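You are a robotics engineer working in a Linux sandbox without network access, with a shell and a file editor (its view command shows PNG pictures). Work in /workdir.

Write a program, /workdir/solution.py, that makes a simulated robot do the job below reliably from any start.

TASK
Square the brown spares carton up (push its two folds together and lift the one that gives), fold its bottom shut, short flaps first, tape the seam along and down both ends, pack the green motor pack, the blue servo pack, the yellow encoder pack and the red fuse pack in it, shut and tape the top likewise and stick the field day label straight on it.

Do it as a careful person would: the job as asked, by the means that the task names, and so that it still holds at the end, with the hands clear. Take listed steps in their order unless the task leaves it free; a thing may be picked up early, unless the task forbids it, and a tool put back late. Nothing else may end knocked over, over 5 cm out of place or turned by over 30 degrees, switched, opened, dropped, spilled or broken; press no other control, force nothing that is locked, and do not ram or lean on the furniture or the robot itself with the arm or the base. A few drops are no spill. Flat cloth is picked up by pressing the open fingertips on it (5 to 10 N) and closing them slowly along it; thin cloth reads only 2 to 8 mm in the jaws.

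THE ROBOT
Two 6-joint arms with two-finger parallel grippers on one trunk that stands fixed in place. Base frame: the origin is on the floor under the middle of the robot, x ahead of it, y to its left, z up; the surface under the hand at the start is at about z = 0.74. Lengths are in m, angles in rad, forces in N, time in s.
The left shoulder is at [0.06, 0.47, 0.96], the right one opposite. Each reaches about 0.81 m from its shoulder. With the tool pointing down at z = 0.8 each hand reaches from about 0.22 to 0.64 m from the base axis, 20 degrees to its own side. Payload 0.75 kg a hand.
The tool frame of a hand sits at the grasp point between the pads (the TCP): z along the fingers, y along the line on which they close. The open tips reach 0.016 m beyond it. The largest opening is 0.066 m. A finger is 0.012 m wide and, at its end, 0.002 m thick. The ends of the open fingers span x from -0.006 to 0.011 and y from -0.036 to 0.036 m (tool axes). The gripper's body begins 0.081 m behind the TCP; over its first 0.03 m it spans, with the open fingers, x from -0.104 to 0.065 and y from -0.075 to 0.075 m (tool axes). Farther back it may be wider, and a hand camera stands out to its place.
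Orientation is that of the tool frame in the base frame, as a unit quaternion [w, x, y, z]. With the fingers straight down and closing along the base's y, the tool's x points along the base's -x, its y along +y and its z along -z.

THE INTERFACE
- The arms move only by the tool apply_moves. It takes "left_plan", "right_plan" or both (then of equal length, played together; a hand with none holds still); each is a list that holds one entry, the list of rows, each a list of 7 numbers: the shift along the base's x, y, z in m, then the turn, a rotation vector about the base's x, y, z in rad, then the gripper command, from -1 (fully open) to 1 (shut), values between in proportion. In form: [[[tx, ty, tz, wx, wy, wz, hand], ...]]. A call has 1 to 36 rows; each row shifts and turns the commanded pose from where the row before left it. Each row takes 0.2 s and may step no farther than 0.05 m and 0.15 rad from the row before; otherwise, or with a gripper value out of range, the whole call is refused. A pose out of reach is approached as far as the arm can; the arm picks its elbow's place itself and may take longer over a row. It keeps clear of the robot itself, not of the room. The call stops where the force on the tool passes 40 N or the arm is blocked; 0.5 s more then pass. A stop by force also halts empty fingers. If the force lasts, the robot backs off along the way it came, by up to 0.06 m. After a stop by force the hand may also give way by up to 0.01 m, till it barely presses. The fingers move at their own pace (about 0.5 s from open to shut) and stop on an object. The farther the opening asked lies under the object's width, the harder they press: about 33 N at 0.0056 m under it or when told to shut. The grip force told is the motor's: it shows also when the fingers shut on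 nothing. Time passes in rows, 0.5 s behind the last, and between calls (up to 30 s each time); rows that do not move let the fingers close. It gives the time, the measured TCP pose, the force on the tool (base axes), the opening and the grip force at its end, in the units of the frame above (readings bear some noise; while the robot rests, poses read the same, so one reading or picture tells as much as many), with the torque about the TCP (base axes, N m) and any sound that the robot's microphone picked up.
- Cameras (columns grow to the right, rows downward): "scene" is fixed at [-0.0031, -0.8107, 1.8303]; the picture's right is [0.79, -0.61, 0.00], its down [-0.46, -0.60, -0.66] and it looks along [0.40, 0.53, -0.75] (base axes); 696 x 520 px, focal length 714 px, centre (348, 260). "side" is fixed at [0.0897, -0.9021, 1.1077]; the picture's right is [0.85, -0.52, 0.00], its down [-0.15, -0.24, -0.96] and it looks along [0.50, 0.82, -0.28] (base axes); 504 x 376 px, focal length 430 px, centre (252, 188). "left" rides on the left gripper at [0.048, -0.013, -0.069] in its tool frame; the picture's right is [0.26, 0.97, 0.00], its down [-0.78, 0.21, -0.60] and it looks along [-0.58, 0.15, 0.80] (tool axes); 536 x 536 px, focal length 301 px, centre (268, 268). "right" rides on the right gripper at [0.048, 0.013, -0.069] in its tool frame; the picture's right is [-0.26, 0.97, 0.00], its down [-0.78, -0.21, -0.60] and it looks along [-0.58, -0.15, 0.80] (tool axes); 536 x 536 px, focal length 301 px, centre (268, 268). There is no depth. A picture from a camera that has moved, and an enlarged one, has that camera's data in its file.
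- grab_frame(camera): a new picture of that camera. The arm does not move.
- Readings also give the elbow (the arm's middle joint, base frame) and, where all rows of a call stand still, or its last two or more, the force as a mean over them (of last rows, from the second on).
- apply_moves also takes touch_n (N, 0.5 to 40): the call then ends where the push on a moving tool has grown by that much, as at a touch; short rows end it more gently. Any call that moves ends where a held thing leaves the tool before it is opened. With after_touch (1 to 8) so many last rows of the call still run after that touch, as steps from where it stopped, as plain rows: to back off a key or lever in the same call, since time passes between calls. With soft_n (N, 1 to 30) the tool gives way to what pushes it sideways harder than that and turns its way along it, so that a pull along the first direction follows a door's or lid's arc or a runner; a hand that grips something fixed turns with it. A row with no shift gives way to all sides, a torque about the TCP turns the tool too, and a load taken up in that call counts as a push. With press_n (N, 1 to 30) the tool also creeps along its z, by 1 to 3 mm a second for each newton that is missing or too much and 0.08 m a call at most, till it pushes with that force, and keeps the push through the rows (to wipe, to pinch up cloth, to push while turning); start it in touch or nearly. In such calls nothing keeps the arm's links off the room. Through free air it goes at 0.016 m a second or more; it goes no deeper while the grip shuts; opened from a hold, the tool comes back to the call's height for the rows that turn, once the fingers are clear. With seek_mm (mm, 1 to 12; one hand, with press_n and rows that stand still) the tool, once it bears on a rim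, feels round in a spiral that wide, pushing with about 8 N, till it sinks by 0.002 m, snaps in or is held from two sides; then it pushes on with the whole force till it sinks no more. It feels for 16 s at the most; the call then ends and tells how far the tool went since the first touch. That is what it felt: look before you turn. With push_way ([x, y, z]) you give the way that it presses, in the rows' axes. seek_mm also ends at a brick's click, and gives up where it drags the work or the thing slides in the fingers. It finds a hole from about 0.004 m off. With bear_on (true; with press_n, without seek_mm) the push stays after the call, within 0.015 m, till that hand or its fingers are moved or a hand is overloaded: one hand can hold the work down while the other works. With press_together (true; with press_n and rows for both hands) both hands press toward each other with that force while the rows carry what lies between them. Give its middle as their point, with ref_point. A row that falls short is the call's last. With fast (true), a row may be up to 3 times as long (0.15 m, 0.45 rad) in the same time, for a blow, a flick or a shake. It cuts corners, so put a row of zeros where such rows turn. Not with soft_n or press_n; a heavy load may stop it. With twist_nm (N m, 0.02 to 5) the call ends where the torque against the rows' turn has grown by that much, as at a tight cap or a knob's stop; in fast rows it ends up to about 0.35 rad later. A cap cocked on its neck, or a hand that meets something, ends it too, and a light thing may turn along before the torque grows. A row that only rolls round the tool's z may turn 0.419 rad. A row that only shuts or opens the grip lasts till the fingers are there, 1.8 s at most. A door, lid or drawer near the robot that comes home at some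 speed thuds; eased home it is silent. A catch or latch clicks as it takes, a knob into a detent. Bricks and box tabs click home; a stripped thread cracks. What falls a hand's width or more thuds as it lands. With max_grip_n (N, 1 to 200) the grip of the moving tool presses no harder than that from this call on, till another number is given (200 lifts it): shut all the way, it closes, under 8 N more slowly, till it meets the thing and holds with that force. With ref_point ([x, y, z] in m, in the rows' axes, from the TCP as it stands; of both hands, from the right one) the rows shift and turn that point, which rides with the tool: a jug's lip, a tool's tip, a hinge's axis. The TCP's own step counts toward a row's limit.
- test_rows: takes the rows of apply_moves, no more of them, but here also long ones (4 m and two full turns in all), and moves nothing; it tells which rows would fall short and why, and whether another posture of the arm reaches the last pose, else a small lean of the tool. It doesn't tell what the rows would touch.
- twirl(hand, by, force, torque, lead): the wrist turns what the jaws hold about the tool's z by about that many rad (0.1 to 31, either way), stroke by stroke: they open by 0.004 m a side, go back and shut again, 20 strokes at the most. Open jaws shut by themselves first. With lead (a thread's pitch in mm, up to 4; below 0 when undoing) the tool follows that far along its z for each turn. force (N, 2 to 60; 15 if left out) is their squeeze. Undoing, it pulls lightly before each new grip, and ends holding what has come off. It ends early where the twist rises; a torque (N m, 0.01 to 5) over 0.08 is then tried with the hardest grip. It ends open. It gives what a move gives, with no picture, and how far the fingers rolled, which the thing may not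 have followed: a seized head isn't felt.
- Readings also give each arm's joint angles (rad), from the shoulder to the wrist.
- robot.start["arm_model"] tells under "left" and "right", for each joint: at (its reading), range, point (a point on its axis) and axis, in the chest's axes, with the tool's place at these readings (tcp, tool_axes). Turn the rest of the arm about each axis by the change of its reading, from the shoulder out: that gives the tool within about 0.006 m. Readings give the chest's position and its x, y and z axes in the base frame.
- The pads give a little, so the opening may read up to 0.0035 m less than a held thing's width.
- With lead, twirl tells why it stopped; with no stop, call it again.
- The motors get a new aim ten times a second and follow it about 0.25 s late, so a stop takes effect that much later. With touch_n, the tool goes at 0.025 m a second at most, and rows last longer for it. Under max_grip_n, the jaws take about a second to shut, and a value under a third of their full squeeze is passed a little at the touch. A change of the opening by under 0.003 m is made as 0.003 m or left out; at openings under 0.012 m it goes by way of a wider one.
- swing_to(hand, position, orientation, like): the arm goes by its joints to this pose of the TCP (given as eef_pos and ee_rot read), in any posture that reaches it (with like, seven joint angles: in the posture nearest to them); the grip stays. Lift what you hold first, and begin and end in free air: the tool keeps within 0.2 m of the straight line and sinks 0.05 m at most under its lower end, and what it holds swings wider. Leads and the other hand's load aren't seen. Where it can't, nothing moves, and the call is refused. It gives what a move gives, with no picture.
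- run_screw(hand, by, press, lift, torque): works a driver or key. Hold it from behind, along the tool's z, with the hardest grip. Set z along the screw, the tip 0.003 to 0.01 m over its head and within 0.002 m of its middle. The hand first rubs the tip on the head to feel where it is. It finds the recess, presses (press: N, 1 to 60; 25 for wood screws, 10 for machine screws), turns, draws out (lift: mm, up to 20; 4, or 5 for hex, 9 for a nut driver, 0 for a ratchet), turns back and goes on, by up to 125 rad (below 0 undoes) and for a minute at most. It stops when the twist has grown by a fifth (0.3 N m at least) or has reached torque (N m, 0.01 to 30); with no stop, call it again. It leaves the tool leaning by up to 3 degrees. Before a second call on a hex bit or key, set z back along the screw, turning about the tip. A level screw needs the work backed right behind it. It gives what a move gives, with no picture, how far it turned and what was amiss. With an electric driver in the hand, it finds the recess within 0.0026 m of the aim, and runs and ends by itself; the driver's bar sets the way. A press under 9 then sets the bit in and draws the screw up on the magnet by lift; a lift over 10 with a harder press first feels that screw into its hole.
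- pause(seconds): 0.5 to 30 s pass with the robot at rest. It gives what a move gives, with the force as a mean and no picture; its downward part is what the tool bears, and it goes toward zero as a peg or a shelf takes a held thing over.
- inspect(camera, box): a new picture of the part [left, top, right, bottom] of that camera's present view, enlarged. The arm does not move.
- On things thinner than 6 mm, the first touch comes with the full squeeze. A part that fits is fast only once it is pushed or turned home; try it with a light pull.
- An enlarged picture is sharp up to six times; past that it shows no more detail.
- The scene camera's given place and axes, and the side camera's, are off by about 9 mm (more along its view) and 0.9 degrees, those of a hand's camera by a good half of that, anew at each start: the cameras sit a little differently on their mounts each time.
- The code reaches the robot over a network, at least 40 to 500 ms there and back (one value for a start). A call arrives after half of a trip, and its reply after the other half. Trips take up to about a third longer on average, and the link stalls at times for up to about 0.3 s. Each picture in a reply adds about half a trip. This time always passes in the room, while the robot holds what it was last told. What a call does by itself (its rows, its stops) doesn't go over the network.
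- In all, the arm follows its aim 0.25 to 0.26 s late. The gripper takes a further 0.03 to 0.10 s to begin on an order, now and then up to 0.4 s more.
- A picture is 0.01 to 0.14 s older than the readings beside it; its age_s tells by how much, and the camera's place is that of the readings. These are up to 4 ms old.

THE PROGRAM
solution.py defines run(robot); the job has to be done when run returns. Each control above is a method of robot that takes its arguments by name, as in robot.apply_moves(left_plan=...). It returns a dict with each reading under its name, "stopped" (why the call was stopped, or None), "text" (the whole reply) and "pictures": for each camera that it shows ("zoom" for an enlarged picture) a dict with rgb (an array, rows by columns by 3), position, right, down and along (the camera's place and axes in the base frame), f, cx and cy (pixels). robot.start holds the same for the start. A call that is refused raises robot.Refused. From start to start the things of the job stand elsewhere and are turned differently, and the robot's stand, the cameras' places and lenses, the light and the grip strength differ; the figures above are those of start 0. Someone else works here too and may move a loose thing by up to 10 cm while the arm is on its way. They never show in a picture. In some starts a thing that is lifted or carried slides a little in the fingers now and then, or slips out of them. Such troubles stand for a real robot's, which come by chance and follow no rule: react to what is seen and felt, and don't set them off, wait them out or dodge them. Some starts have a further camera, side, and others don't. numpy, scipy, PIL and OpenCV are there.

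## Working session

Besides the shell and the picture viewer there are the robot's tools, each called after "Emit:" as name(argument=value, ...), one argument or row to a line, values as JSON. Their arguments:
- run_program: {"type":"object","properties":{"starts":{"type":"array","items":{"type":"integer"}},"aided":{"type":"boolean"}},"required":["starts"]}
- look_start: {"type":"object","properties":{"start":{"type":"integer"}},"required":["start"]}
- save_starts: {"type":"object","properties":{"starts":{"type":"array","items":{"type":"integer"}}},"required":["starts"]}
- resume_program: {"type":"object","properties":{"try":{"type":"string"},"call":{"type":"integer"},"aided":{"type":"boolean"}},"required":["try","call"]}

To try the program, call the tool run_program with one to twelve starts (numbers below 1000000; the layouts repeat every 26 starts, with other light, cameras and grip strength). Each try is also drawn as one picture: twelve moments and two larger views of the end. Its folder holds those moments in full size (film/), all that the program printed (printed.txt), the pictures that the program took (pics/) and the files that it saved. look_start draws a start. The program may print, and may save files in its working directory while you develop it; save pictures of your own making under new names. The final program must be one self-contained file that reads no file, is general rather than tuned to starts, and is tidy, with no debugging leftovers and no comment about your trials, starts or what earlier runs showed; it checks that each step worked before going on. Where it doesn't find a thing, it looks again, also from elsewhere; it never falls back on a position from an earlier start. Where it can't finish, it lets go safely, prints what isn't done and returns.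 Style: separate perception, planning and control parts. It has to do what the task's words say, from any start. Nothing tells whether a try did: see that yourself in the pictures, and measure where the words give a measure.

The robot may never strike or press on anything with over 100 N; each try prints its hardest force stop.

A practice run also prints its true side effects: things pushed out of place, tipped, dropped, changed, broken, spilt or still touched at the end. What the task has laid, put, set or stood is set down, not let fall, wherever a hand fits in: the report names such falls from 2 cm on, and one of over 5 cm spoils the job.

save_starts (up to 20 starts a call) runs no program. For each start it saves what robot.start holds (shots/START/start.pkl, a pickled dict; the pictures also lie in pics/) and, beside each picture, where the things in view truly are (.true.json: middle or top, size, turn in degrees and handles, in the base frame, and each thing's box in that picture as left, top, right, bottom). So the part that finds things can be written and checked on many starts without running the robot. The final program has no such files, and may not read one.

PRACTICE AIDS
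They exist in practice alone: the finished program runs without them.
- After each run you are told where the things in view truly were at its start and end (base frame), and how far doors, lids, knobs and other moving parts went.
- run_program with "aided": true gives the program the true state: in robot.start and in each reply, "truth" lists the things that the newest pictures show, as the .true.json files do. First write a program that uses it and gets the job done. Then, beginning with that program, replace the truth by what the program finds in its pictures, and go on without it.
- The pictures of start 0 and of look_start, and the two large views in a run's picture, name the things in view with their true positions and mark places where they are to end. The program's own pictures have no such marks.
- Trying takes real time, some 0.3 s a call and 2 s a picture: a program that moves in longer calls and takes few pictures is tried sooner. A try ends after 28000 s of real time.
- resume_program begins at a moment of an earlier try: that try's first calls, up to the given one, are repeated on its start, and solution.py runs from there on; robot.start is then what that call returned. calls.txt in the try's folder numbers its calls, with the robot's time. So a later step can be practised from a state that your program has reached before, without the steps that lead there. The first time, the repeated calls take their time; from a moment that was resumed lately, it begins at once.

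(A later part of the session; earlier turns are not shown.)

```bash
cd /workdir; cat src/e_moves.py; cat exp/q8.py; cat exp/full.py
```

```text
# ======================================================================
# Planning: the paths on which the hands work on the things. Angles given as plain numbers are in degrees.
# ======================================================================

MAX_GAP = 0.066
TIP = vec(0.0025, 0, 0.016)  # the point between the fingertips, in the tool frame
CAMERA, CAMERA_AIM = vec(0.048, 0, -0.069), 31  # where a hand's camera sits, and how far off the tool's z it sees best


def tip_at(R, point):
    return Pose(point - R @ TIP, R)


def lean(toward, tilt):
    """The tool's axes when it leans back from upright toward a direction; the jaws close across that direction."""
    way, c, s = heading(bearing(toward)), math.cos(rad(tilt)), math.sin(rad(tilt))
    return axes_zx(-s * way - c * Z, c * way - s * Z)


def watching(target, toward, distance, slant):
    """The pose from which a hand's camera looks at a target, standing off toward a direction."""
    eye = target - distance * lean(toward, slant)[:, 2]
    R = lean(toward, slant - CAMERA_AIM)
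    return Pose(eye - R @ CAMERA, R)


# For the left hand (the right one mirrors it): its place, the point of the table that it points at, and its roll.
SURVEY = (((0.36, 0.34, 1.08), (0.38, 0.33), 0), ((0.25, 0.35, 1.05), (0.45, 0.3), -30),
          ((0.3, 0.2, 1.15), (0.58, 0), 0), ((0.36, 0.14, 1.12), (0.42, -0.12), 0),
          ((0.4, 0.18, 1.1), (0.4, 0.14), 0), ((0.5, 0.22, 0.98), (0.56, 0.08), 0),
          ((0.5, 0.32, 1.0), (0.42, 0.12), -70), ((0.42, 0.12, 0.95), (0.44, 0.05), -110),
          ((0.34, 0.13, 0.97), (0.5, 0.16), -60), ((0.28, 0.28, 0.96), (0.44, 0.15), 70),
          ((0.44, 0.15, 1.0), (0.38, 0.1), 100), ((0.46, 0.4, 1.04), (0.45, 0.2), 120),
          ((0.36, 0.55, 1.08), (0.44, 0.58), 20), ((0.45, 0.58, 1.06), (0.45, 0.6), -60))


def surveying(side, shoulder):
    """Poses from which a hand's camera sees the table from many sides; the two hands keep out of each other's way."""
    poses, mirror = [], vec(1, SIGN[side], 1)
    for place, target, roll in SURVEY[::SIGN[side]]:
        way = mirror * (vec(*target, TABLE) - place)
        poses.append(Pose(mirror * place, turn(way, SIGN[side] * rad(roll))
                          @ axes_zx(way, (shoulder - mirror * place) * (1, 1, 0))))
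    return poses


def dragging(start, goal, spot, shoulder, tilt, force=6):
    """Fingertips pressed on a spot of the flat carton take it from one place to another."""
    frames = [start.middle.toward(goal.middle, k) for k in np.linspace(0, 1, 5)]
    toward = frames[2].inv()(shoulder) - spot
    poses = [frame * tip_at(lean(toward, tilt), spot + Z * 0.009) for frame in frames]
    pulls = [0.5 * force * unit(b.p - a.p + 1e-6) for a, b in zip(poses, poses[1:])]
    return ([poses[0].shifted(Z * 0.09), poses[0].shifted(Z * 0.012), poses[0].pushing(-Z * force)]
            + [pose.pushing(pull - Z * force) for pose, pull in zip(poses[1:], pulls)]
            + [poses[-1].shifted(Z * 0.012), poses[-1].shifted(Z * 0.09)])


def at_fold(frame, side, x, z, tilt=40, inward=0.0, down=0.0):
    """Shut fingers that point at one of the lying carton's two outer folds."""
    way = SIGN[side] * frame.R[:, 0]
    R = axes_zy(way * math.tan(rad(tilt)) - Z, -frame.R[:, 0])
    return tip_at(R, frame((x, 0, z))).pushing(inward * way - down * Z)


def at_rising_fold(frame, angle, inward=0.0, down=0.0, outside=0.0, above=0.0):
    x, z = vec(LONG / 2 + outside, 0.002 + above) + SHORT * heading(rad(angle))[:2]
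    return at_fold(frame, "right", x, z, 40 - 0.3 * min(angle, 60), inward, down)


FOLD_PUSH = {2: 18, 8: 18, 15: 17, 30: 12, 50: 7, 70: 4, 90: 3}  # the force with which the fold is pushed at each angle
OVERBEND = (100, 112, 125, 134)
STOP_AT_FOLD = -LONG / 2 - 0.006  # where the left fingers stand, for the carton to be pushed against
BESIDE_FOLDS = {"left": -LONG / 2 - 0.022, "right": LONG / 2 + SHORT + 0.022}


def squaring(frame):
    """The outline of both hands' moves in squaring the carton up."""
    paths = {side: [at_fold(frame, side, x, z) for z in (0.1, 0.004)] for side, x in BESIDE_FOLDS.items()}
    paths["left"] += [at_fold(frame, "left", STOP_AT_FOLD, 0.004)] + leaving_fold(frame)
    paths["right"] += [at_rising_fold(frame, angle) for angle in (2, 30, 60, 90) + OVERBEND]
    return paths


def leaving_fold(frame):
    return [at_fold(frame, "left", -0.13, 0.035), at_fold(frame, "left", -0.26, 0.14)]


def clamp_axis(carton):
    """The line on which both hands hold the carton between them: the y axis of this frame."""
    if isinstance(carton, Sleeve):
        return carton.middle * flat_pose(0, 0, carton.rise[2] / 2 + BOARD, math.pi / 2)
    return carton.frame.shifted(Z * (0.095 if carton.inverted else 0.084))


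def fork(side, axis, roll, out=0.0, force=0.0, tilt=13, skew=0):
    """Fingertips on one end of the carton; the y axis of the frame runs from hand to hand."""
    way = SIGN[side] * axis.R[:, 1]
    R = turn(axis.R[:, 1], rad(roll)) @ turn(Z, rad(skew)) @ lean(way, 90 - tilt * math.cos(rad(roll)))
    return tip_at(R, axis.p + way * (END + out)).pushing(-force * way)


def carried(start, goal, lift):
    """The line between the hands on its way at a height over the table (0 in sliding), with the part of the way done."""
    ends = [Pose((*end.p[:2], TABLE + lift), end.R) if lift else end for end in (start, goal)]
    return [(ends[0].toward(ends[1], done), done) for done in np.linspace(0, 1, 9)]


def carrying(side, start, goal, roll, lift, force, first, tilt, skew, over):
    """One hand's part in moving the carton between both hands, rolling it over on the way or else sliding it."""
    def pose(axis, done, out=0.0, push=0.0, up=0.0):
        return fork(side, axis.shifted(Z * up), first + done * roll, out, push, tilt, skew)

    return ([pose(start, 0, 0.04, up=over), pose(start, 0, 0.022, up=0.01), pose(start, 0, 0.003), pose(start, 0, 0, force)]
            + [pose(axis, done, 0, force) for axis, done in carried(start, goal, lift)]
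            + [pose(goal, 1, 0, force, -0.002), pose(goal, 1, 0.022, up=0.01), pose(goal, 1, 0.04, up=over)])


def on_flap(carton, way, angle, radius, off, shift=0.0):
    """A point by the flap that hinges toward a direction: so far from the hinge and off its outer face; and its normal."""
    short = abs(way @ carton.frame.R[:, 1]) > 0.5
    hinge = carton.frame((0, shift, carton.hinge - INSET * short)) + way * ((END if short else SIDE) - BOARD / 2)
    c, s = math.cos(rad(angle)), math.sin(rad(angle))
    normal = c * way + s * Z
    return hinge + radius * (c * Z - s * way) + off * normal, normal


# The paths on the flaps have two poses on the way in and three on the way out. The hand leans by so much more than usual.


def folding_short(carton, side, more):
    """Bends a short flap far into the carton, so that it stays down. The hand rights itself to clear the hinge.

    The light carton follows fingertips that slide on it. So they keep to one spot near the flap's edge till it is level,
    and then take a new one nearer the hinge.
    """
    way = SIGN[side] * carton.frame.R[:, 1]

    def pose(angle, radius, force=0.0):
        point, normal = on_flap(carton, way, angle, radius, 0.005)
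        return tip_at(lean(way, np.interp(angle, (100, 150), (31, 15)) + more), point).pushing(-force * normal)

    start = pose(min(math.degrees(carton.flaps[SIDES.index(side)]), 0) - 20, 0.06)
    return ([start.shifted(Z * 0.08), start]
            + [pose(angle, 0.06, min(angle / 4, 4)) for angle in np.linspace(0, 90, 7)]
            + [pose(65, 0.06), pose(45, 0.06), pose(45, 0.036)]
            + [pose(angle, 0.036, 7) for angle in np.linspace(66, 156, 7)]
            + [pose(100, 0.036), pose(55, 0.036), pose(55, 0.036).shifted(Z * 0.09)])


def folding_long(carton, side, more):
    """Folds a long flap down: the left hand the far one, the right hand the near one.

    The leaning fingers cross, so that they meet the flaps' edges right opposite each other and don't turn the carton.
    """
    way = SIGN[side] * carton.frame.R[:, 0]
    R = lean(SIGN[side] * carton.frame.R[:, 1], 45 + 10 * SIGN[side] + more)
    first, depth = min(math.degrees(carton.flaps[2 + SIDES.index(side)]), 0) - 8, 0.017 - 0.002 * SIGN[side]

    def pose(angle, force=0.0):
        edge, _ = on_flap(carton, way, angle, FLAP, 0, 0.05 - SIGN[side] * CROSS)
        c, s = math.cos(rad(max(angle, 0))), math.sin(rad(max(angle, 0)))
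        return tip_at(R, edge + (0.019 * s + 0.01 * c) * way + (0.006 * s - depth * c) * Z).pushing(
            -force * (c * way + s * Z))

    start = pose(first).shifted(way * 0.014)
    return ([start.shifted(Z * 0.07), start]
            + [pose(angle, np.interp(angle, (first, 45), (1, 5))) for angle in np.linspace(first, 90, 10)]
            + [pose(70), pose(30), pose(30).shifted(Z * 0.06)])


CROSS = 0.018


def spread_angle(carton):
    """How far the long flaps are bent outward: for a hand to fit between them, and at the top to reach into the carton."""
    return 28 if carton.inverted else 85


def spreading(carton, side, more):
    """Bends a long flap outward. The hand keeps high till it is past the short flap."""
    way, widest = SIGN[side] * carton.frame.R[:, 0], spread_angle(carton)

    def pose(angle, force=0.0):
        point, normal = on_flap(carton, way, -angle, np.interp(angle, (0, 35, 70), (0.056, 0.061, 0.056)), -0.004,
                                0.068 - SIGN[side] * 0.02)
        tilt = np.interp(angle, (20, 70), (39, 49)) if side == "left" else 25
        return tip_at(lean(SIGN[side] * carton.frame.R[:, 1], tilt + more), point).pushing(force * normal)

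    start, end = pose(-max(math.degrees(carton.flaps[2 + SIDES.index(side)]), 0)).shifted(-way * 0.015), pose(widest / 2 - 15)
    return ([start.shifted(Z * 0.07), start]
            + [pose(angle, np.interp(angle, (0, 25), (1.5, 5))) for angle in np.linspace(0, widest, 6)]
            + [pose(0.7 * widest), end, end.shifted(Z * 0.08)])


def holding_flaps(carton):
    """The open left fingers press both long flaps flat."""
    pose = carton.frame * tip_at(lean(heading(rad(75)), 55), vec(0, 0.04, carton.top + 0.005))
    return [pose.shifted(Z * 0.12), pose.shifted(Z * 0.05), pose.pushing(-Z * 12)]


def holding_aside(carton):
    """The shut left fingers keep the far flap down, beside the tape's way."""
    pose = carton.frame * tip_at(lean(heading(rad(52)), 62), vec(0.05, 0.05, carton.top + 0.005))
    return [pose.shifted(Z * 0.035), pose.shifted(Z * 0.003), pose.pushing(-Z * 9)]


def gun_grip(tilt=31):
    """The right hand's pose in the gun's frame."""
    return Pose((-0.037, -0.018, -0.008), lean(-X, tilt))


def sagged(grip, times=1.0):
    """The grip once the lifted gun has sagged in the jaws."""
    return grip.toward(Pose((0.005, -0.002, 0.001), turn(Y, rad(6))).inv() * grip, times)


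def fetching(pose):
    """The way down to the lying gun."""
    return [pose.shifted(Z * 0.17), pose.shifted(Z * 0.055), pose]


GUN_TAIL = vec(-0.135, -0.018, 0)


def upright_across(point, across, sign, tilt):
    """A hand whose jaws close along a level line, one way round or the other, tilted about that line."""
    return Pose(point, turn(across, rad(tilt)) @ axes_zy(-Z, sign * across))


def on_handle(gun, ahead, sign, tilt, sideways):
    """A hand on the handle of the gun, whichever way up that lies; so far ahead of its tail."""
    point = np.maximum(gun.frame(GUN_TAIL + X * ahead), (-9, -9, TABLE + 0.021 + 0.0004 * abs(sideways)))
    return upright_across(point, gun.frame.R[:, 1 if gun.up else 2], sign, tilt).turned(turn(gun.frame.R[:, 0], rad(sideways)))


# The paths that set a fallen gun right have three poses to the grip, and two away from it.


def toppling(frame, angle):
    """The turn by which a gun that stands on edge tips over toward lying as it should."""
    fall = -unit(frame.R[:, 2] * (1, 1, 0))
    return Pose().turned(turn(cross(Z, fall), rad(angle)), vec(*frame(GUN_HUB)[:2], TABLE) + GUN_LEVEL * fall)


def towing(gun, taken, place):
    """The gun is dragged to a place; one that stands on edge is tipped over there."""
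    poses = [(gun.frame.toward(place, k) * gun.frame.inv() * taken).shifted(Z * 0.004) for k in np.linspace(0, 1, 6)]
    poses += [toppling(place, angle) * poses[-1] for angle in (24, 48) if gun.up == 0]
    drawn = descent(poses[-1], 0.05)[0]
    return descent(taken, 0.13) + poses + [drawn, drawn.shifted(Z * 0.09)]


def hoisting(taken, place, sign, tilts, shoulder):
    """The gun is lifted by its tail till it hangs, and is laid down at a place, roller first. It pivots in the jaws."""
    def over_place(x, z):
        return upright_across(place((x, GUN_TAIL[1], z)), place.R[:, 1], sign, np.interp(z, (0.05, 0.25), tilts))

    length, out = 0.284, (taken.p - shoulder) * (1, 1, 0)
    arc = [over_place(0.02 - length * math.sin(angle), length * math.cos(angle) - GUN_LEVEL)
           for angle in np.radians((8, 22, 40, 60))] + [over_place(GUN_TAIL[0], 0)]
    return (descent(taken, 0.13) + [taken.shifted(Z * 0.34 - unit(out) * max(norm(out) - 0.45, 0)), arc[0].shifted(Z * 0.085)]
            + arc + descent(arc[-1], 0.13)[1::-1])


# The roller's way over the carton: its place along the seam and over the top, the gun's slope, and the forces with
# which it presses along the seam and down. The hand rests between these runs.
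NEAR, FAR = -END - ROLLER_RADIUS, END + ROLLER_RADIUS
TAPE_RUNS = {
    "come": ((NEAR - 0.03, 0.04, 62, 0, 0), (NEAR - 0.018, -0.053, 70, 0, 0)),
    "meet near end": ((NEAR, -0.053, 70, 5, 0),),
    "climb": ((NEAR, -0.015, 68, 5, 0), (NEAR, 0, 66, 3, -2), (NEAR + 0.004, 0.02, 63, 0, -2), (0.015 - END, 0.02, 60, 1, 0),
              (0.018 - END, ROLLER_RADIUS, 60, 0, 8), (-0.05, ROLLER_RADIUS, 60, 0, 8)),
    "run": ((0.04, ROLLER_RADIUS, 45, 0, 8), (0.098, ROLLER_RADIUS, 30, 0, 8)),
    "round": ((0.108, ROLLER_RADIUS, 25, 0, 4), (END + 0.003, 0.011, 25, 0, 1), (FAR + 0.007, 0.004, 25, 0, 0),
              (FAR + 0.007, -0.008, 25, 0, 0)),
    "meet far end": ((FAR, -0.008, 25, -4, 0),),
    "cut": ((FAR, -0.025, 26, -4, 0), (FAR, -0.05, 36, -4, 0), (FAR, -0.056, 55, -4, 0)),
    "cut deeper": ((FAR, -0.059, 61, -5, 0),),
    "cut deepest": ((FAR, -0.062, 67, -6, 0),),
    "draw off": ((FAR + 0.01, -0.067, 58, 0, 0), (FAR + 0.025, -0.05, 55, 0, 0)),
    "leave": ((FAR + 0.028, 0.03, 55, 0, 0), (0.05, 0.07, 60, 0, 0), (-0.15, 0.06, 60, 0, 0))}


def taping(carton, grip, runs=TAPE_RUNS):
    """The right hand's path for these runs of a taping."""
    seam = carton.frame.R[:, 1]

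    def pose(place, height, slope, forward, down):
        roller, (c, s, _) = carton.frame((0, place, carton.top + height)), heading(rad(slope))
        R = axes_zx(-carton.frame.R[:, 0], -c * seam - s * Z)
        return (Pose(roller - R @ GUN_ROLLER, R) * grip).pushing(forward * seam - down * Z, roller)

    return [pose(*point) for run in runs for point in TAPE_RUNS[run]]


def pack_grip(size, tilt=8):
    """The hand's pose in a pack's frame: the jaws close along its y, and the hand leans toward its x."""
    return tip_at(lean(X, tilt), Z * (size[2] / 2 - 0.016))


# The packs go in two stacks in the middle of the carton, where the short flaps pass them. For each: how far its middle
# is from the seam, and how far it may be off along the seam.
LAYOUT = {"green": (0.029, 0.005), "blue": (0.031, 0.014), "yellow": (0.033, 0.01), "red": (0.036, 0.014)}


def stowed(carton, name, sizes):
    """A pack's frame as the hand lets go of it in the carton, and the block of the room that it then has to lie in.

    It goes on the lower stack. On the floor it lies along the seam and goes in tilted, for the hand to clear the wall;
    on top it lies across.
    """
    levels = {1: FLOOR, -1: FLOOR}
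    for other in itertools.takewhile(name.__ne__, PACKS):
        levels[min(levels, key=levels.get)] += sizes[other][2]
    half, size, (across, play) = min(levels, key=levels.get), sizes[name], LAYOUT[name]
    on_top = levels[half] > FLOOR
    lying = carton.frame * flat_pose(half * across, 0, levels[half] + size[2] / 2, rad(180 if on_top else -90))
    tilt = 0.0 if on_top else rad(10)
    return (lying.turned(turn(carton.frame.R[:, 1], -half * tilt)).shifted(Z * tilt * size[1] / 2),
            Block(lying, size + 2 * (vec(0.011, play, 0.009) if on_top else vec(play, 0.011, 0.009))))


def descent(pose, height=0.09):
    """The way down to a pose along the tool's own axis."""
    return [pose.shifted(-pose.R[:, 2] * height), pose.shifted(-pose.R[:, 2] * 0.03), pose]


def label_grip(pitch, flip, skew=0):
    """The hand's pose in the label's frame as it pinches the free end."""
    R = turn(Z, rad(skew)) @ axes_zx(vec(1, 0, -math.tan(rad(pitch))), flip * Y)
    return tip_at(R, vec(0.018 - LABEL[0] / 2, 0, -0.003))


def label_place(carton, side):
    """Where a hand lays the label: on the near flap, with the free end toward itself."""
    return carton.frame * flat_pose(-0.032, 0, carton.top, -SIGN[side] * math.pi / 2)


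def peeling(label, flip, skew):
    """Three poses to the label's free end, and three away with it."""
    pose = label * label_grip(20, flip, skew)
    back = -unit(pose.R[:, 2] * (1, 1, 0))
    return ([pose.shifted(0.05 * back + 0.1 * Z), pose.shifted(0.04 * back), pose]
            + [pose.shifted(label.R @ vec(-x, 0, z)) for x, z in ((0.03, 0.015), (0.08, 0.06), (0.08, 0.14))])


def laying(place, flip, skew):
    """Four poses lower the hanging label so that its far end lands first; in three more the fingers draw off it."""
    R = label_grip(35, flip, skew).R

    def pose(height, back=0.0):
        return place * tip_at(R, vec(LABEL[0] / 2 - math.sqrt(0.075 ** 2 - min(height, 0.05) ** 2) - back, 0, height))

    return [pose(0.1), pose(0.055), pose(0.03), pose(0.004), pose(0.006, 0.02), pose(0.015, 0.05), pose(0.08, 0.09)]


def dabbing(place, x, tilt):
    """Parted fingertips press the label on, leaning toward its far end."""
    pose = place * tip_at(lean(X, tilt), X * x)
    return [pose.shifted(Z * 0.015), pose.pushing(-Z * 8), pose.shifted(Z * 0.015)]
def trial(job,tap,above,force,share,lh=0):
    rig=job.rig; job.scout.locate('carton'); job.make_room()
    def wall():
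        tap.grab_frame(camera='scene'); return tap.truth['carton left wall']['now']
    def err(s):
        a=rig[s]; return (1000*frame.R.T@(a.pose.p-a.aim.p)).round().astype(int)
    def push(forces, speed):
        rig.go({"left": [at_fold(left, "left", STOP_AT_FOLD, lh, inward=force * share, down=0 if lh else 3) for force in forces.values()],
                "right": [at_rising_fold(right, rise, force, above=above) for rise, force in forces.items()]}, speed)
        return 'l%s r%s f%.0f'%(err('left'),err('right'),norm(rig['right'].force[:2]))
    job.approach("carton", lambda: Move(squaring(job.carton.frame), 0))
    frame, angle = job.carton.frame, 2
    rig.go({side: at_fold(frame, side, x, 0.015) for side, x in BESIDE_FOLDS.items()})
    rig.go({side: at_fold(frame, side, x, 0, down=2) for side, x in BESIDE_FOLDS.items()}, 0.03)
    left, right = (frame.shifted(Z * (rig[side].pose(TIP)[2] - TABLE)) for side in SIDES); z0=rig['right'].pose.p[2]
    rig.go({"left": at_fold(left, "left", BESIDE_FOLDS["left"], 0.004)})
    job.reach({"left": at_fold(left, "left", STOP_AT_FOLD, 0.004), "right": at_rising_fold(right, angle, outside=0.015, above=above)}, 0.05)
    rig.go({"left": at_fold(left, "left", STOP_AT_FOLD, lh, down=0 if lh else 3)}, 0.03)
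    h=rig['right'].pose.p[2]-z0; w0=wall()
    rig.go({"right": at_rising_fold(right, angle, 2, outside=-0.008, above=above)},0.03)
    h1=rig['right'].pose.p[2]-z0; e1=err('right')
    right=right.shifted(frame.R[:,0]*(-0.008+0.001*e1[0]))
    a=push({2.01:3,2:force},0.04); w1=wall()
    b=push({8:force},0.02); w2=wall()
    push({2:6,2.01:0},0.04)
    print('above',above,'F',force,share,lh,'h %.1f %.1f'%(1000*h,1000*h1),e1,fp(frame),'wall',w0,a,w1,b,w2,flush=True)
    for s in SIDES: job.hands.withdraw(s)
def hook(job,tap):
    for c in TRIALS:
        try: trial(job,tap,*c)
        except Trouble as e: print('trouble',e); job.recover()
    raise SystemExit
TRIALS=[(-0.004,26,0.7),(-0.002,26,0.7),(0,26,0.7),(0.002,26,0.7),(-0.006,26,0.7),(-0.001,20,0.7),(-0.003,20,0.7,0.002),(0.001,20,0.7)]
def run(robot):
    try: dev_run(robot, hook=hook, state='104_start31:146')
    except SystemExit: pass
def hook(job,tap):
    after(job,'meet',lambda: tap.say('met',describe(job.carton),job.rig['right'].force))
    for n in ('bend','finish','carry'): after(job,n,lambda: snap(tap,'c','scene',job.carton.frame((0,0,0.1)),0.5))
    f=Scout.look_at_end
    def g(self,side):
        s=f(self,side); cv2.imwrite('s_%03d_end.png'%tap.n,s.view.rgb[...,::-1]); return s
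    Scout.look_at_end=g
    r=Job.recover; n=[0]
    def rec(self):
        snap(tap,'fail','scene'); n[0]+=1
        if n[0]>5: raise SystemExit
        r(self)
    Job.recover=rec
def run(robot):
    try: dev_run(robot, hook=hook)
    except SystemExit: pass
```

```bash
cd /workdir; cat src/f_plan.py
```

```text
# ======================================================================
# Planning: room, reach and places. A margin of 1 is ample; under 0 a move can't be made.
# ======================================================================

SAFE_LEVEL = TABLE + 0.32
STAND = Block.spanning(Pose(), (-0.3, 0.17), (-0.7, 0.7), (0, 0.85))
GIVE = 0.004  # m by which a hand aims beyond its place for each newton that it exerts

# Balls (x, y, z, radius) that cover a shut finger and the rest of a hand, in the tool frame.
FINGER_BALLS = np.array([(0.002, 0.001, 0.012, 0.004), (0, 0.005, -0.005, 0.008), (0, 0.01, -0.028, 0.015),
                         (0, 0.014, -0.055, 0.022)])
HAND_BALLS = np.array([(0, -0.055, -0.095, 0.022), (0, 0, -0.095, 0.03), (0, 0.055, -0.095, 0.022), (0, 0, -0.14, 0.04),
                       (0, 0, -0.2, 0.04), (0.05, 0, -0.08, 0.026), (-0.08, 0, -0.125, 0.03)])


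def outline(*things):
    """Tiny balls all over things."""
    points = np.concatenate([block.surface() for thing in things for block in thing.blocks()])
    return np.column_stack([points, np.full(len(points), 0.001)])


def swept(balls, poses):
    return np.concatenate([np.column_stack([pose(balls[:, :3]), balls[:, 3]]) for pose in poses])


def apart(balls, others):
    distances = np.linalg.norm(balls[:, None, :3] - others[None, :, :3], axis=2)
    return float((distances - balls[:, 3:] - others[:, 3]).min())


def distance_from(block, balls):
    """How far a block is from the nearest of the balls."""
    return float((block.distance(balls[:, :3]) - balls[:, 3]).min())


def choose(options, margins, purpose):
    """Of (cost, option) pairs, the option whose least margin is best for its cost."""
    best, choice = -math.inf, None
    for cost, option in sorted(options, key=lambda pair: pair[0]):
        least = 1.0
        if least - cost <= best:
            break
        for margin in margins(option):
            least = min(least, margin)
            if least <= max(0.0, best + cost):
                break
        else:
            best, choice = least - cost, option
    if choice is None:
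        raise Trouble("there is no room or no reach to " + purpose)
    return choice


def places(xs, ys, yaws):
    """Frames on the table, on a grid given by (first, last, step) three times; the turn is in degrees."""
    ranges = [np.arange(first, last + step / 2, step) for first, last, step in (xs, ys, yaws)]
    return [flat_pose(x, y, TABLE, rad(yaw)) for x, y, yaw in itertools.product(*ranges)]


def effort(a, b):
    """The cost of moving a thing between two frames."""
    return norm((b.p - a.p)[:2]) + 0.2 * abs(wrap(b.yaw - a.yaw))


Move = collections.namedtuple("Move", "paths gap")  # each hand's waypoints, and the jaws' gap


class Grasp(collections.namedtuple("Grasp", "side block grip gap")):
    """A hand's move onto a pack; the grip is its pose in the frame of the pack's block."""

    @property
    def paths(self):
        return {self.side: descent(self.block.pose * self.grip)}


class GunGrasp(collections.namedtuple("GunGrasp", "frame grip")):
    """The right hand's move onto the lying gun, whose frame this is."""

    side, gap = "right", 0.052

    @property
    def paths(self):
        return {"right": fetching(self.frame * self.grip)}


# A move that sets the fallen gun right, with the jaws' gap on its handle and the gun as it then lies.
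Righting = collections.namedtuple("Righting", "paths gap pinch gun")


class Labelling(collections.namedtuple("Labelling", "side label flip skew tilt")):
    """A hand's move onto the label, with its grip and the lean of the other hand as it presses the label on."""

    gap = 0.03

    @property
    def paths(self):
        return {self.side: peeling(self.label, self.flip, self.skew)}


class World:
    """What is known to stand where."""

    def __init__(self, edge, things, clutter_points):
        self.edge, self.things, self.clutter = edge, things, cKDTree(clutter_points)
        self.lifted = None  # the name of a thing that a hand has taken from its place
        self.packed = {}  # the blocks of the packs that are done with, in the carton's frame

    def but(self, name, thing):
        """The world as it would be with a thing elsewhere."""
        other = copy.copy(self)
        other.things = {**self.things, name: thing}
        return other

    def clearance(self, balls, without=()):
        points = balls[:, :3]
        distance = self.clutter.query(points, distance_upper_bound=0.12)[0] - 0.004
        blocks = [block for name, thing in self.things.items() if name not in (*without, self.lifted)
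                  for block in thing.blocks()]
        for block in blocks + [STAND]:
            distance = np.minimum(distance, block.distance(points))
        return float((distance - balls[:, 3]).min())

    def room_inside(self, balls):
        """The margin for reaching into the open carton. The fingers may brush its walls."""
        carton = self.things["carton"]
        body, *flaps = carton.blocks()
        shaft = Block(body.pose, body.size + (0.016, 0.016, 1))
        low = balls[balls[:, 2] < TABLE + carton.hinge]
        packs = [Block(carton.frame * block.pose, block.size) for block in self.packed.values()]
        return min([float(np.min(-shaft.distance(low[:, :3]) - low[:, 3], initial=1))]
                   + [distance_from(block, balls) + 0.012 for block in flaps]
                   + [distance_from(block, balls) + 0.009 for block in packs]) / 0.015

    def room(self, balls, without=()):
        over_table = 1.0 if "table" in without else (balls[:, 2] - balls[:, 3] - TABLE).min() / 0.005
        return min(over_table, (self.clearance(balls, without) - 0.003) / 0.022)


class Planner:
    def __init__(self, models, world):
        self.models, self.world = models, world

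    def with_carton(self, carton):
        return Planner(self.models, self.world.but("carton", carton))

    def balls(self, side, poses, gap, held=None):
        """Balls that cover a hand, what it holds (balls in the tool frame) and its forearm, at all these poses."""
        model, finger = self.models[side], FINGER_BALLS + (0, gap / 2, 0, 0)
        hand = np.concatenate([finger, finger * (1, -1, 1, 1), HAND_BALLS] + ([] if held is None else [held]))
        wrists = np.array([pose.p - model.hand * pose.R[:, 2] for pose in poses])
        elbows = model.elbows(wrists)
        forearm = np.concatenate([wrists + k * (elbows - wrists) for k in (0.2, 0.4, 0.6, 0.8, 1.0)])
        return np.concatenate([swept(hand, poses), np.column_stack([forearm, np.full(len(forearm), 0.035)])])

    def margins(self, move, without=(), held=None):
        for side, path in move.paths.items():
            yield self.models[side].rate(path)[0]
        for side, path in move.paths.items():
            yield self.world.room(self.balls(side, along(path), move.gap, held), without)
            aims = [pose.shifted(GIVE * pose.load[:3]) for pose in path]
            yield distance_from(STAND, self.balls(side, aims, move.gap)) / 0.025

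    def route(self, side, here, goal, gap, held, others, heavy):
        """Joint angles to pass through on a clear way to a goal; others are the balls of the other arm."""
        model = self.models[side]

        def lowered(k):
            """The posture a part of the way along in which what the hand holds is no higher than it has to be."""
            q = np.add(here, k * np.subtract(goal, here))
            q[4] = math.copysign(max(abs(q[4]), BENT), q[4])
            point = model.chain(here)[0].toward(model.chain(goal)[0], k).p
            for point[2] in np.arange(TABLE + 0.07, SAFE_LEVEL + 0.1, 0.02):
                for _ in range(3):
                    for solution in model.solve(Pose(point, model.chain(q)[0].R))[:1]:
                        q[:3] = solution[:3]
                if clearance(tuple(q), tuple(q)) > 0.04:
                    break
            return tuple(q)

        def retreats(q):
            """Postures higher up and nearer the shoulder, each as a list of one stop; and the empty list."""
            pose = model.chain(q)[0]
            rise, inward = max(SAFE_LEVEL - pose.p[2], 0), unit((model.shoulder - pose.p) * (1, 1, 0))
            tracks = [model.follow(along([pose, pose.shifted(up * Z + back * inward)]), q)
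                      for up, back in ((rise / 2, 0.02), (rise, 0.04), (rise + 0.08, 0.08), (rise, 0.18))]
            return [[]] + [[tuple(track[-1])] for track in tracks
                           if track is not None and model.room(track) > 0.05 and (track[:, 4] * q[4]).min() > 0]

        @functools.cache
        def clearance(a, b):
            track = np.concatenate([np.linspace(c, d, 2 + int(np.abs(d - c).max() / 0.08))
                                    for c, d in itertools.pairwise(model.stops(a, b))])
            balls = self.balls(side, [model.chain(q)[0] for q in track], gap, held)
            return min(self.world.clearance(balls), apart(balls, others) - 0.01, (balls[:, 2] - balls[:, 3]).min() - TABLE)

        here, goal, home = tuple(here), tuple(goal), tuple(model.solve(self.home(side))[0])
        ends = min(clearance(here, here), clearance(goal, goal))
        floor, ample = min(0.0, ends - 0.006), min(0.03, ends - 0.002)
        ways = [[here] + up + aside + over + [goal] for up in retreats(here) for aside in ([], [home]) for over in retreats(goal)]
        options = [(0.02 * len(way) + 0.02 * np.abs(np.diff(way, axis=0)).max(1).sum(), way) for way in ways]
        if heavy and np.abs(np.subtract(goal, here)).max() > 0.8:
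            options.append((-0.5, [here, *map(lowered, np.linspace(0, 1, 7)[1:-1]), goal]))
        way = choose(options, lambda way: ((clearance(*leg) - floor) / (ample - floor) for leg in zip(way, way[1:])),
                     "move the %s hand" % side)
        return np.array(way[1:])

    def home(self, side):
        return Pose((0.33, SIGN[side] * 0.36, SAFE_LEVEL), lean(vec(-1, SIGN[side] * 0.4, 0), 10))

    def watch(self, side, target, distance, toward, slant):
        """A move to where a hand's camera sees a target well, from about this bearing, distance and slant."""
        options = [(0.01 * abs(steeper) + 0.004 * abs(aside) + 2 * more,
                    Move({side: [watching(target, heading(toward + rad(aside)), distance + more, slant - steeper)]}, MAX_GAP))
                   for steeper in (20, 10, 0, -10, -20) for aside in (-30, 0, 30) for more in (0, 0.06, 0.15)]

        def margins(move):
            yield from self.margins(move)
            yield (self.world.clearance(self.balls(side, move.paths[side], MAX_GAP)) - 0.02) / 0.03

        return choose(options, margins, "look with the %s hand" % side)

    # ---- the flat carton

    def drag(self, start, goal):
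        """The move that takes the flat carton to a goal: by the right hand alone where it needn't turn."""
        def paths(side, spots):
            shoulder = self.models[side].shoulder
            for spot in (vec(x, y, 0) for x, y in spots):
                ends = [start.middle(spot), goal.middle(spot)]
                reach = max(norm((end - shoulder)[:2]) for end in ends)
                if reach < 0.66 and min(end[0] for end in ends) > self.world.edge + 0.02:
                    path = dragging(start, goal, spot, shoulder, float(np.interp(reach, (0.57, 0.63), (5, 16))))
                    yield spot, functools.cache(lambda path=path: min(
                        self.margins(Move({side: path}, 0.03), ("carton", *PACKS)))), path

        if abs(wrap(goal.frame.yaw - start.frame.yaw)) < rad(4):
            options = [(norm(spot), ([margin], {"right": path}))
                       for spot, margin, path in paths("right", itertools.product((-0.06, 0, 0.06), repeat=2))]
        else:
            spots = list(itertools.product((-0.165, -0.11, 0, 0.11, 0.165), (-0.105, 0, 0.105)))
            options = [(3 * (0.4 - norm(a - b)), ([left_margin, right_margin], {"left": left, "right": right}))
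                       for (a, left_margin, left), (b, right_margin, right)
                       in itertools.product(paths("left", spots), paths("right", spots))
                       if norm(a - b) > 0.24 and min(l.p[1] - r.p[1] for l, r in zip(left, right)) > 0.1]
        return Move(choose(options, lambda option: (margin() for margin in option[0]), "drag the carton")[1], 0.03)

    def sliding_room(self, start, goal):
        balls = swept(outline(Sleeve.flat(0, 0, 0)) - (0, 0, TABLE, 0), along([start.middle, goal.middle], 0.02, 0.1))
        return self.world.room(balls, ("carton", "table", *PACKS))

    def squaring_margins(self, frame):
        yield (frame.p[0] - self.world.edge - 0.075) / 0.03
        yield from self.margins(Move(squaring(frame), 0), ("carton", "table", *PACKS))
        leaning = [Sleeve(frame * Pose(-0.01 * X), rad(angle)) for angle in (22, 45, 68, 90, 112, 135)]
        yield self.world.room(outline(Sleeve(frame), *leaning), ("carton", "table", *PACKS))

    def squaring_place(self, flat):
        options = [(1.5 * effort(flat.middle, place), Sleeve.flat(*place.p[:2], place.yaw))
                   for place in places((0.34, 0.5, 0.02), (-0.32, -0.14, 0.02), (-100, -60, 5))]
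        straight = [(cost - 0.1, Sleeve.flat(*option.middle.p[:2], flat.frame.yaw)) for cost, option in options
                    if abs(wrap(option.frame.yaw - flat.frame.yaw)) < rad(2.5)]
        return choose([(-0.3, flat)] + straight + options, lambda option: self.squaring_margins(option.frame),
                      "square the carton")

    def way(self, flat, goal):
        """The places through which the flat carton is dragged to a goal, turning it a part of the way at a time."""
        if goal is flat:
            return [flat]
        angle = wrap(goal.frame.yaw - flat.frame.yaw)
        turns = math.ceil((abs(angle) - rad(4)) / rad(35))
        spots = [tuple(place.p[:2]) for place in places((0.32, 0.5, 0.02), (-0.32, -0.12, 0.02), (0, 0, 1))]
        first, last = (0, *flat.middle.p[:2]), (turns, *goal.middle.p[:2])

        @functools.cache
        def at(stop):
            lying = Sleeve.flat(*stop[1:], flat.frame.yaw + angle * stop[0] / max(turns, 1))
            return lying, min(1.0, (stop[1] - self.world.edge - 0.07) / 0.03, self.sliding_room(lying, lying))

        queue, reached = [(0.0, [first])], set()
        while queue:
            cost, stops = heapq.heappop(queue)
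            stop = stops[-1]
            if stop in reached:
                continue
            if len(stops) > 1:
                (before, had), (lying, has) = at(stops[-2]), at(stop)
                if self.sliding_room(before, lying) < min(had, has, 0.3) - 0.1 or not self.can(self.drag, before, lying):
                    continue
            if stop == last:
                return [at(stop)[0] for stop in stops]
            reached.add(stop)
            onward = [(stop[0] + 1, *spot) for spot in spots + [last[1:]] if math.dist(spot, stop[1:]) < 0.07]
< truncated lines 295-324 >
...goal, rolls, without=()):
        """The move that rolls the carton over to an axis by one of these angles, clear of what stands round; and its margin."""
        start = clamp_axis(carton)
        balls = swept(outline(carton), [start.inv()])

        def best(roll):
            rooms = {lift: self.world.room(swept(balls, [axis * Pose(R=turn(Y, rad(done * roll))) for axis, done
                                                         in carried(start, goal, lift)]), ("carton", "table", *without))
                     for lift in (0.16, 0.19, 0.22, 0.25)}
            for lift in sorted(rooms, key=lambda lift: -min(rooms[lift], 0.6)):
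                with contextlib.suppress(Trouble):
                    move, margin = self.both_ends(start, goal, roll, lift, 0.045, without)
                    return move, min(margin, 0.3 + rooms[lift])
            return None, -1.0

        return choose([(0.0, best(roll)) for roll in rolls], lambda option: option[1:], "roll the carton over")

    def sliding(self, carton, frame):
        """The move that slides the standing carton to a frame, and its margin."""
        axes = clamp_axis(carton), clamp_axis(carton.moved(frame))
        with contextlib.suppress(Trouble):
            return self.both_ends(*axes, 0, 0, 0.045, ())
        move, margin = self.both_ends(*axes, 0, 0, 0, ())
        return move, 0.3 * margin

    def on_flaps(self, bending, carton):
        """Both hands' move on two flaps."""
        return Move({side: choose([(0.03 * abs(more), bending(carton, side, more)) for more in (0, 2, 4, -7, -14)],
                                  lambda path: [2 * self.models[side].rate(path)[0]], "fold a flap") for side in SIDES},
                    0.04 if bending is folding_short else 0)

    def work_moves(self, carton):
        """All that the hands do at the standing carton: the moves, each with what is held in it."""
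        yield Move({"left": holding_flaps(carton) + holding_aside(carton)}, MAX_GAP), None
        for grip in (gun_grip(), sagged(gun_grip(), 1.3)):
            yield Move({"right": taping(carton, grip)}, 0.02), swept(outline(Gun(Pose())), [grip.inv()])
        yield self.on_flaps(folding_short, carton), None
        yield self.on_flaps(spreading, carton), None
        yield self.on_flaps(folding_long, carton.folded(0, 0, *[-STAY * spread_angle(carton)] * 2)), None
        if not carton.inverted:
            for name, size in PACKS.items():
                yield Move({"right": descent(stowed(carton, name, PACKS)[0] * pack_grip(size), 0.2)}, MAX_GAP), None

    def work_margins(self, frame):
        cartons = [Carton(frame, inverted, (0, 0, 0, 0)) for inverted in (True, False)]
        yield (cartons[1].pieces()[0][:, 0].min() - self.world.edge + 0.04) / 0.04
        yield self.world.room(outline(cartons[1].folded(0, 0, -90, -90)), ("carton", "table", *PACKS))
        try:
            for move, held in itertools.chain(*map(self.work_moves, cartons)):
                yield from self.margins(move, ("carton", "gun", *PACKS), held)
            yield self.rolling(cartons[0], clamp_axis(cartons[1]), (180, -180), PACKS)[1] + 0.1
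        except Trouble:
            yield -1.0

    def work_place(self):
        def best(*grid):
            return choose([(effort(usual, place), place) for place in places(*grid)], self.work_margins, "work on the carton")

        usual = flat_pose(0.42, -0.18, TABLE, rad(30))
        rough = best((0.34, 0.48, 0.01), (-0.24, -0.12, 0.02), (10, 40, 5))
        return best(*((value - step, value + step, step)
                      for value, step in zip((*rough.p[:2], math.degrees(rough.yaw)), (0.005, 0.01, 2.5))))

    def traffic(self, way, work):
        """Low balls that cover what the carton and the hands sweep through in the whole job."""
        lying = way[-1]
        upright = Carton(work, False, np.radians((0, 0, -90, -90)))
        moves = [(self.drag(a, b), None) for a, b in zip(way, way[1:])] + [(Move(squaring(lying.frame), 0), None)]
        moves += [*self.work_moves(Carton(work, True, (0, 0, 0, 0))), *self.work_moves(upright.folded(0, 0, 0, 0))]
        for axis in [clamp_axis(upright)] + [clamp_axis(Sleeve(lying.frame * Pose(x * X), rad(90))) for x in (0, -0.04)]:
            moves.append((Move({side: [fork(side, axis, roll, 0.03) for roll in (0, 180)] for side in SIDES}, 0.045), None))
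        balls = np.concatenate(
            [self.balls(side, along(path), move.gap, held) for move, held in moves for side, path in move.paths.items()]
            + [swept(outline(Sleeve.flat(0, 0, 0)) - (0, 0, TABLE, 0), along([flat.middle for flat in way], 0.02, 0.1)),
               outline(upright, *(Sleeve(lying.frame * Pose(x * X), rad(135)) for x in (0, -0.04)))])
        return balls[balls[:, 2] - balls[:, 3] < TABLE + 0.07]

    # ---- the packs

    @staticmethod
    def grasps(side, block, stowing=False, straight=False):
        """A hand's ways to take a pack, with their costs. The jaws set the pack square to themselves."""
        slants = [(0, 0)] + [(9, 0), (-9, 0), (17, 0), (-17, 0), (0, 14), (0, -14)] * (not straight)
        for tilt, (sideways, askew), spun, play in itertools.product(
                (8, 0, 16) + (24, 32, 40) * (not stowing), slants, map(block.spun, range(4)), (0.026, 0.018, 0.011)):
            width, grip = spun.size[1] + 0.006 * bool(askew), pack_grip(spun.size, tilt)
            if width < 0.056 and not (stowing and spun.size[1] > spun.size[0]):
                gripped = spun.pose * Pose().turned(turn(Z, rad(askew)) @ turn(X, rad(sideways)), grip(TIP))
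                yield (0.012 * abs(tilt - 8) + 0.03 * abs(sideways) + 0.02 * abs(askew)
                       + 20 * (0.026 - play + width - min(block.size[:2])),
                       Grasp(side, Block(gripped, spun.size), grip, min(width + play, MAX_GAP)))

    def grasp(self, name, side, block, stowing=False):
        """The best grasp of a pack: on the table, or in the carton to put it right."""
        carton = self.world.things["carton"]
        inside = isinstance(carton, Carton) and carton.holds(block)

        def margins(grasp):
            yield from self.margins(grasp, (name,) + ("carton",) * inside)
            if inside:
                yield self.world.room_inside(self.balls(side, along(grasp.paths[side]), grasp.gap))

        return choose(self.grasps(side, block, stowing, stowing and not inside), margins, "take the %s pack" % name)

    def first_to_move(self, names):
        """Which of these packs is best moved first, and by which hand. The right one has to hand it over."""
        options = [(cost + 0.25 * (side == "right") - 0.1 * grasp.block.pose.p[1], (name, grasp)) for name in names
                   for side in SIDES for cost, grasp in self.grasps(side, self.world.things[name])]
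        name, grasp = choose(options, lambda option: self.margins(option[1], option[:1]), "take a pack out of the way")
        return name, grasp.side

    def spot(self, name, grasp, suits, costs):
        """Where a grasped pack is best put down: a free place that suits."""
        shoulder = self.models[grasp.side].shoulder

        def margins(block):
            yield (block.corners()[:, 0].min() - self.world.edge) / 0.02
            yield (self.world.clearance(outline(block), (name,)) - 0.01) / 0.035
            yield from suits(block)
            yield from self.margins(grasp._replace(block=block), (name,))

        return choose([(costs(place.p) + 0.002 * abs(aside),
                        standing_on(TABLE, grasp.block.size, *place.p[:2], bearing(shoulder - place.p) + rad(aside)))
                       for place in places((0.28, 0.58, 0.02), (-0.12, 0.46, 0.02), (0, 0, 1))
                       for aside in (0, 45, -45, 90, -90)], margins, "put the %s pack down" % name)

    def handing_over(self, name, grasp):
        """Where a grasped pack is put down for the other hand to take it."""
        taker = OTHER[grasp.side]

        def suits(block):
            yield (0.64 - norm((block.pose.p - self.models[taker].shoulder)[:2])) / 0.04
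            yield max(min(self.margins(Grasp(taker, spun, pack_grip(spun.size), MAX_GAP), (name,)))
                      for spun in map(block.spun, range(4)) if spun.size[1] <= spun.size[0])

        return self.spot(name, grasp, suits, lambda point: norm(point[:2] - (0.36, 0.02)))

    def in_the_way(self, name, traffic, work):
        """Whether a pack lies in the traffic, or will be out of reach once the carton stands at its work place."""
        block, later = self.world.things[name], self.with_carton(Carton(work, False, np.radians((0, 0, -60, -60))))
        return distance_from(block, traffic) < 0.01 or not (self.can(later.grasp, name, "left", block)
                                                            or self.can(later.grasp, name, "right", block, True))

    def parking(self, name, grasp, traffic):
        """Where the left hand puts a grasped pack to have it out of the traffic."""
        return self.spot(name, grasp, lambda spot: [(distance_from(spot, traffic) - 0.018) / 0.02],
                         lambda point: 1.5 * norm((point - grasp.block.pose.p)[:2]))

    # ---- the gun

    def gun_grasp(self, carton):
        """A grasp of the gun with which the carton can be taped. The jaws set right a gun that lies a little askew."""
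        frame = self.world.things["gun"].frame

        def margins(grasp):
            yield from self.margins(grasp, ("gun",))
            for times in (0, 1.3):
                yield self.models["right"].rate(taping(carton, sagged(grasp.grip, times)))[0] + 0.1

        return choose([(0.01 * (31 - tilt) + 0.025 * abs(askew),
                        GunGrasp(frame.turned(turn(Z, rad(askew)), frame(gun_grip().p)), gun_grip(tilt)))
                       for tilt in (31, 27, 23, 19) for askew in (0, 7, -7)], margins, "take the tape gun")

    def gun_return(self, frame, grip):
        """The move that lays the gun down where it was, or nearly so."""
        return choose([(0.03 * abs(askew), GunGrasp(frame.turned(turn(Z, rad(askew))), grip)) for askew in (0, 8, -8, 16, -16)],
                      lambda move: self.margins(move, ("gun", "table")), "lay the tape gun down")

    def handle_grips(self):
        """The right hand's poses on the handle of the fallen gun that it has room for, with their costs and styles."""
        gun = self.world.things["gun"]
        for style in itertools.product((0, 0.04, 0.075), (1, -1), (0, 20, -20, 40, -40, 55, -55), (0, 22, -22)):
            taken = on_handle(gun, *style)
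            if (min(self.margins(Move({"right": descent(taken, 0.13)}, GunGrasp.gap), ("gun", "table"))) > 0
                    and distance_from(gun.blocks()[1], self.balls("right", descent(taken), GunGrasp.gap)) > 0):
                yield 0.005 * abs(style[2]) + 0.015 * abs(style[3]), taken, style

    def gun_righting(self, home):
        """The move that takes a fallen gun back to where it was, or at least toward there."""
        def hoists(taken, sign, tilt):
            """The hand leans back so far that the gun hangs with its roller ahead, and doesn't stand on it."""
            for tilts in itertools.product((5, -20), (tilt - 42, tilt - 55)):
                for place in (home.shifted(vec(x, y, 0)) for x in (0, -0.05) for y in (0, 0.04, -0.04, 0.08)):
                    path = hoisting(taken, place, sign, tilts, self.models["right"].shoulder)
                    hanging = [Pose(pose.p - Z * 0.2) for pose in along(path[3:5])]
                    yield 0.005 * np.abs(tilts).sum() + 4 * effort(home, place) - 2, (path, hanging + [place], 0.003)

        def tows(taken):
            for k, turning in itertools.product((1, 0.6, 0.3, 0), (1, 0.5, 0)):
                place = Pose(gun.frame.p + k * (home.p - gun.frame.p) * (1, 1, 0),
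                             turn(Z, turning * wrap(home.yaw - gun.frame.yaw)) @ gun.frame.R)
                frames = along([gun.frame, place])[1:] + ([toppling(place, 90) * place] if gun.up == 0 else [])
                if gun.up == 0 or effort(gun.frame, place) > 0.03:
                    yield 3 * effort(home, place), (towing(gun, taken, place), frames, 0.006)

        def margins(option):
            path, frames, _ = option
            yield from self.margins(Move({"right": path}, GunGrasp.gap), ("gun", "table"))
            yield self.world.room(outline(*map(Gun, frames)), ("gun", "table")) + 0.8

        gun, options = self.world.things["gun"], []
        for cost, taken, (ahead, sign, tilt, sideways) in self.handle_grips():
            ways = itertools.chain(tows(taken), hoists(taken, sign, tilt) if gun.up < 0 and ahead == sideways == 0 else ())
            options += [(cost + more, option) for more, option in ways]
        path, frames, squeeze = choose(options, margins, "put the fallen tape gun back")
        return Righting({"right": path}, GunGrasp.gap, gun.handle.size[1 if gun.up else 2] - squeeze, Gun(frames[-1]))

    # ---- the label

    def labelling(self):
        """The best way to take the label and stick it on, and its margin."""
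        carton, label = self.world.things["carton"], self.world.things["feeder"].frame

        def margins(way):
            place = label_place(carton, way.side)
            dabs = dabbing(place, 0.031, way.tilt) + dabbing(place, -0.033, way.tilt)
            yield from self.margins(way, ("feeder",))
            yield from self.margins(Move({way.side: laying(place, way.flip, way.skew)}, 0.01), ("carton",))
            yield from self.margins(Move({OTHER[way.side]: dabs}, 0.03), ("carton",))

        way = choose([(0.02 * abs(skew) + 0.005 * (tilt - 25), Labelling(side, label, flip, skew, tilt))
                      for side in SIDES for flip in (1, -1) for skew in (0, 15, -15, 30, -30) for tilt in (25, 40, 55)],
                     margins, "take the label and stick it on")
        return way, min(margins(way)) - 0.02 * abs(way.skew)

    def labelling_place(self):
        """Where the shut carton has to stand for the label to be taken and stuck on."""
        carton = self.world.things["carton"]

        def margins(moved):
            if moved is not carton:
                yield (moved.pieces()[0][:, 0].min() - self.world.edge + 0.01) / 0.03
                frames = along([carton.frame, moved.frame])
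                yield self.world.room(outline(*map(carton.moved, frames)), ("carton", "table")) + 0.2
            planner = self.with_carton(moved)
            yield planner.labelling()[1] if self.can(planner.labelling) else -1.0
            if moved is not carton:
                yield self.sliding(carton, moved.frame)[1] if self.can(self.sliding, carton, moved.frame) else -1.0

        return choose([(-0.5, carton)] + [(effort(carton.frame, place), carton.moved(place)) for place in
                                          places((0.33, 0.45, 0.03), (-0.34, 0.18, 0.04), (-15, 45, 15))],
                      margins, "take the label and stick it on")
```

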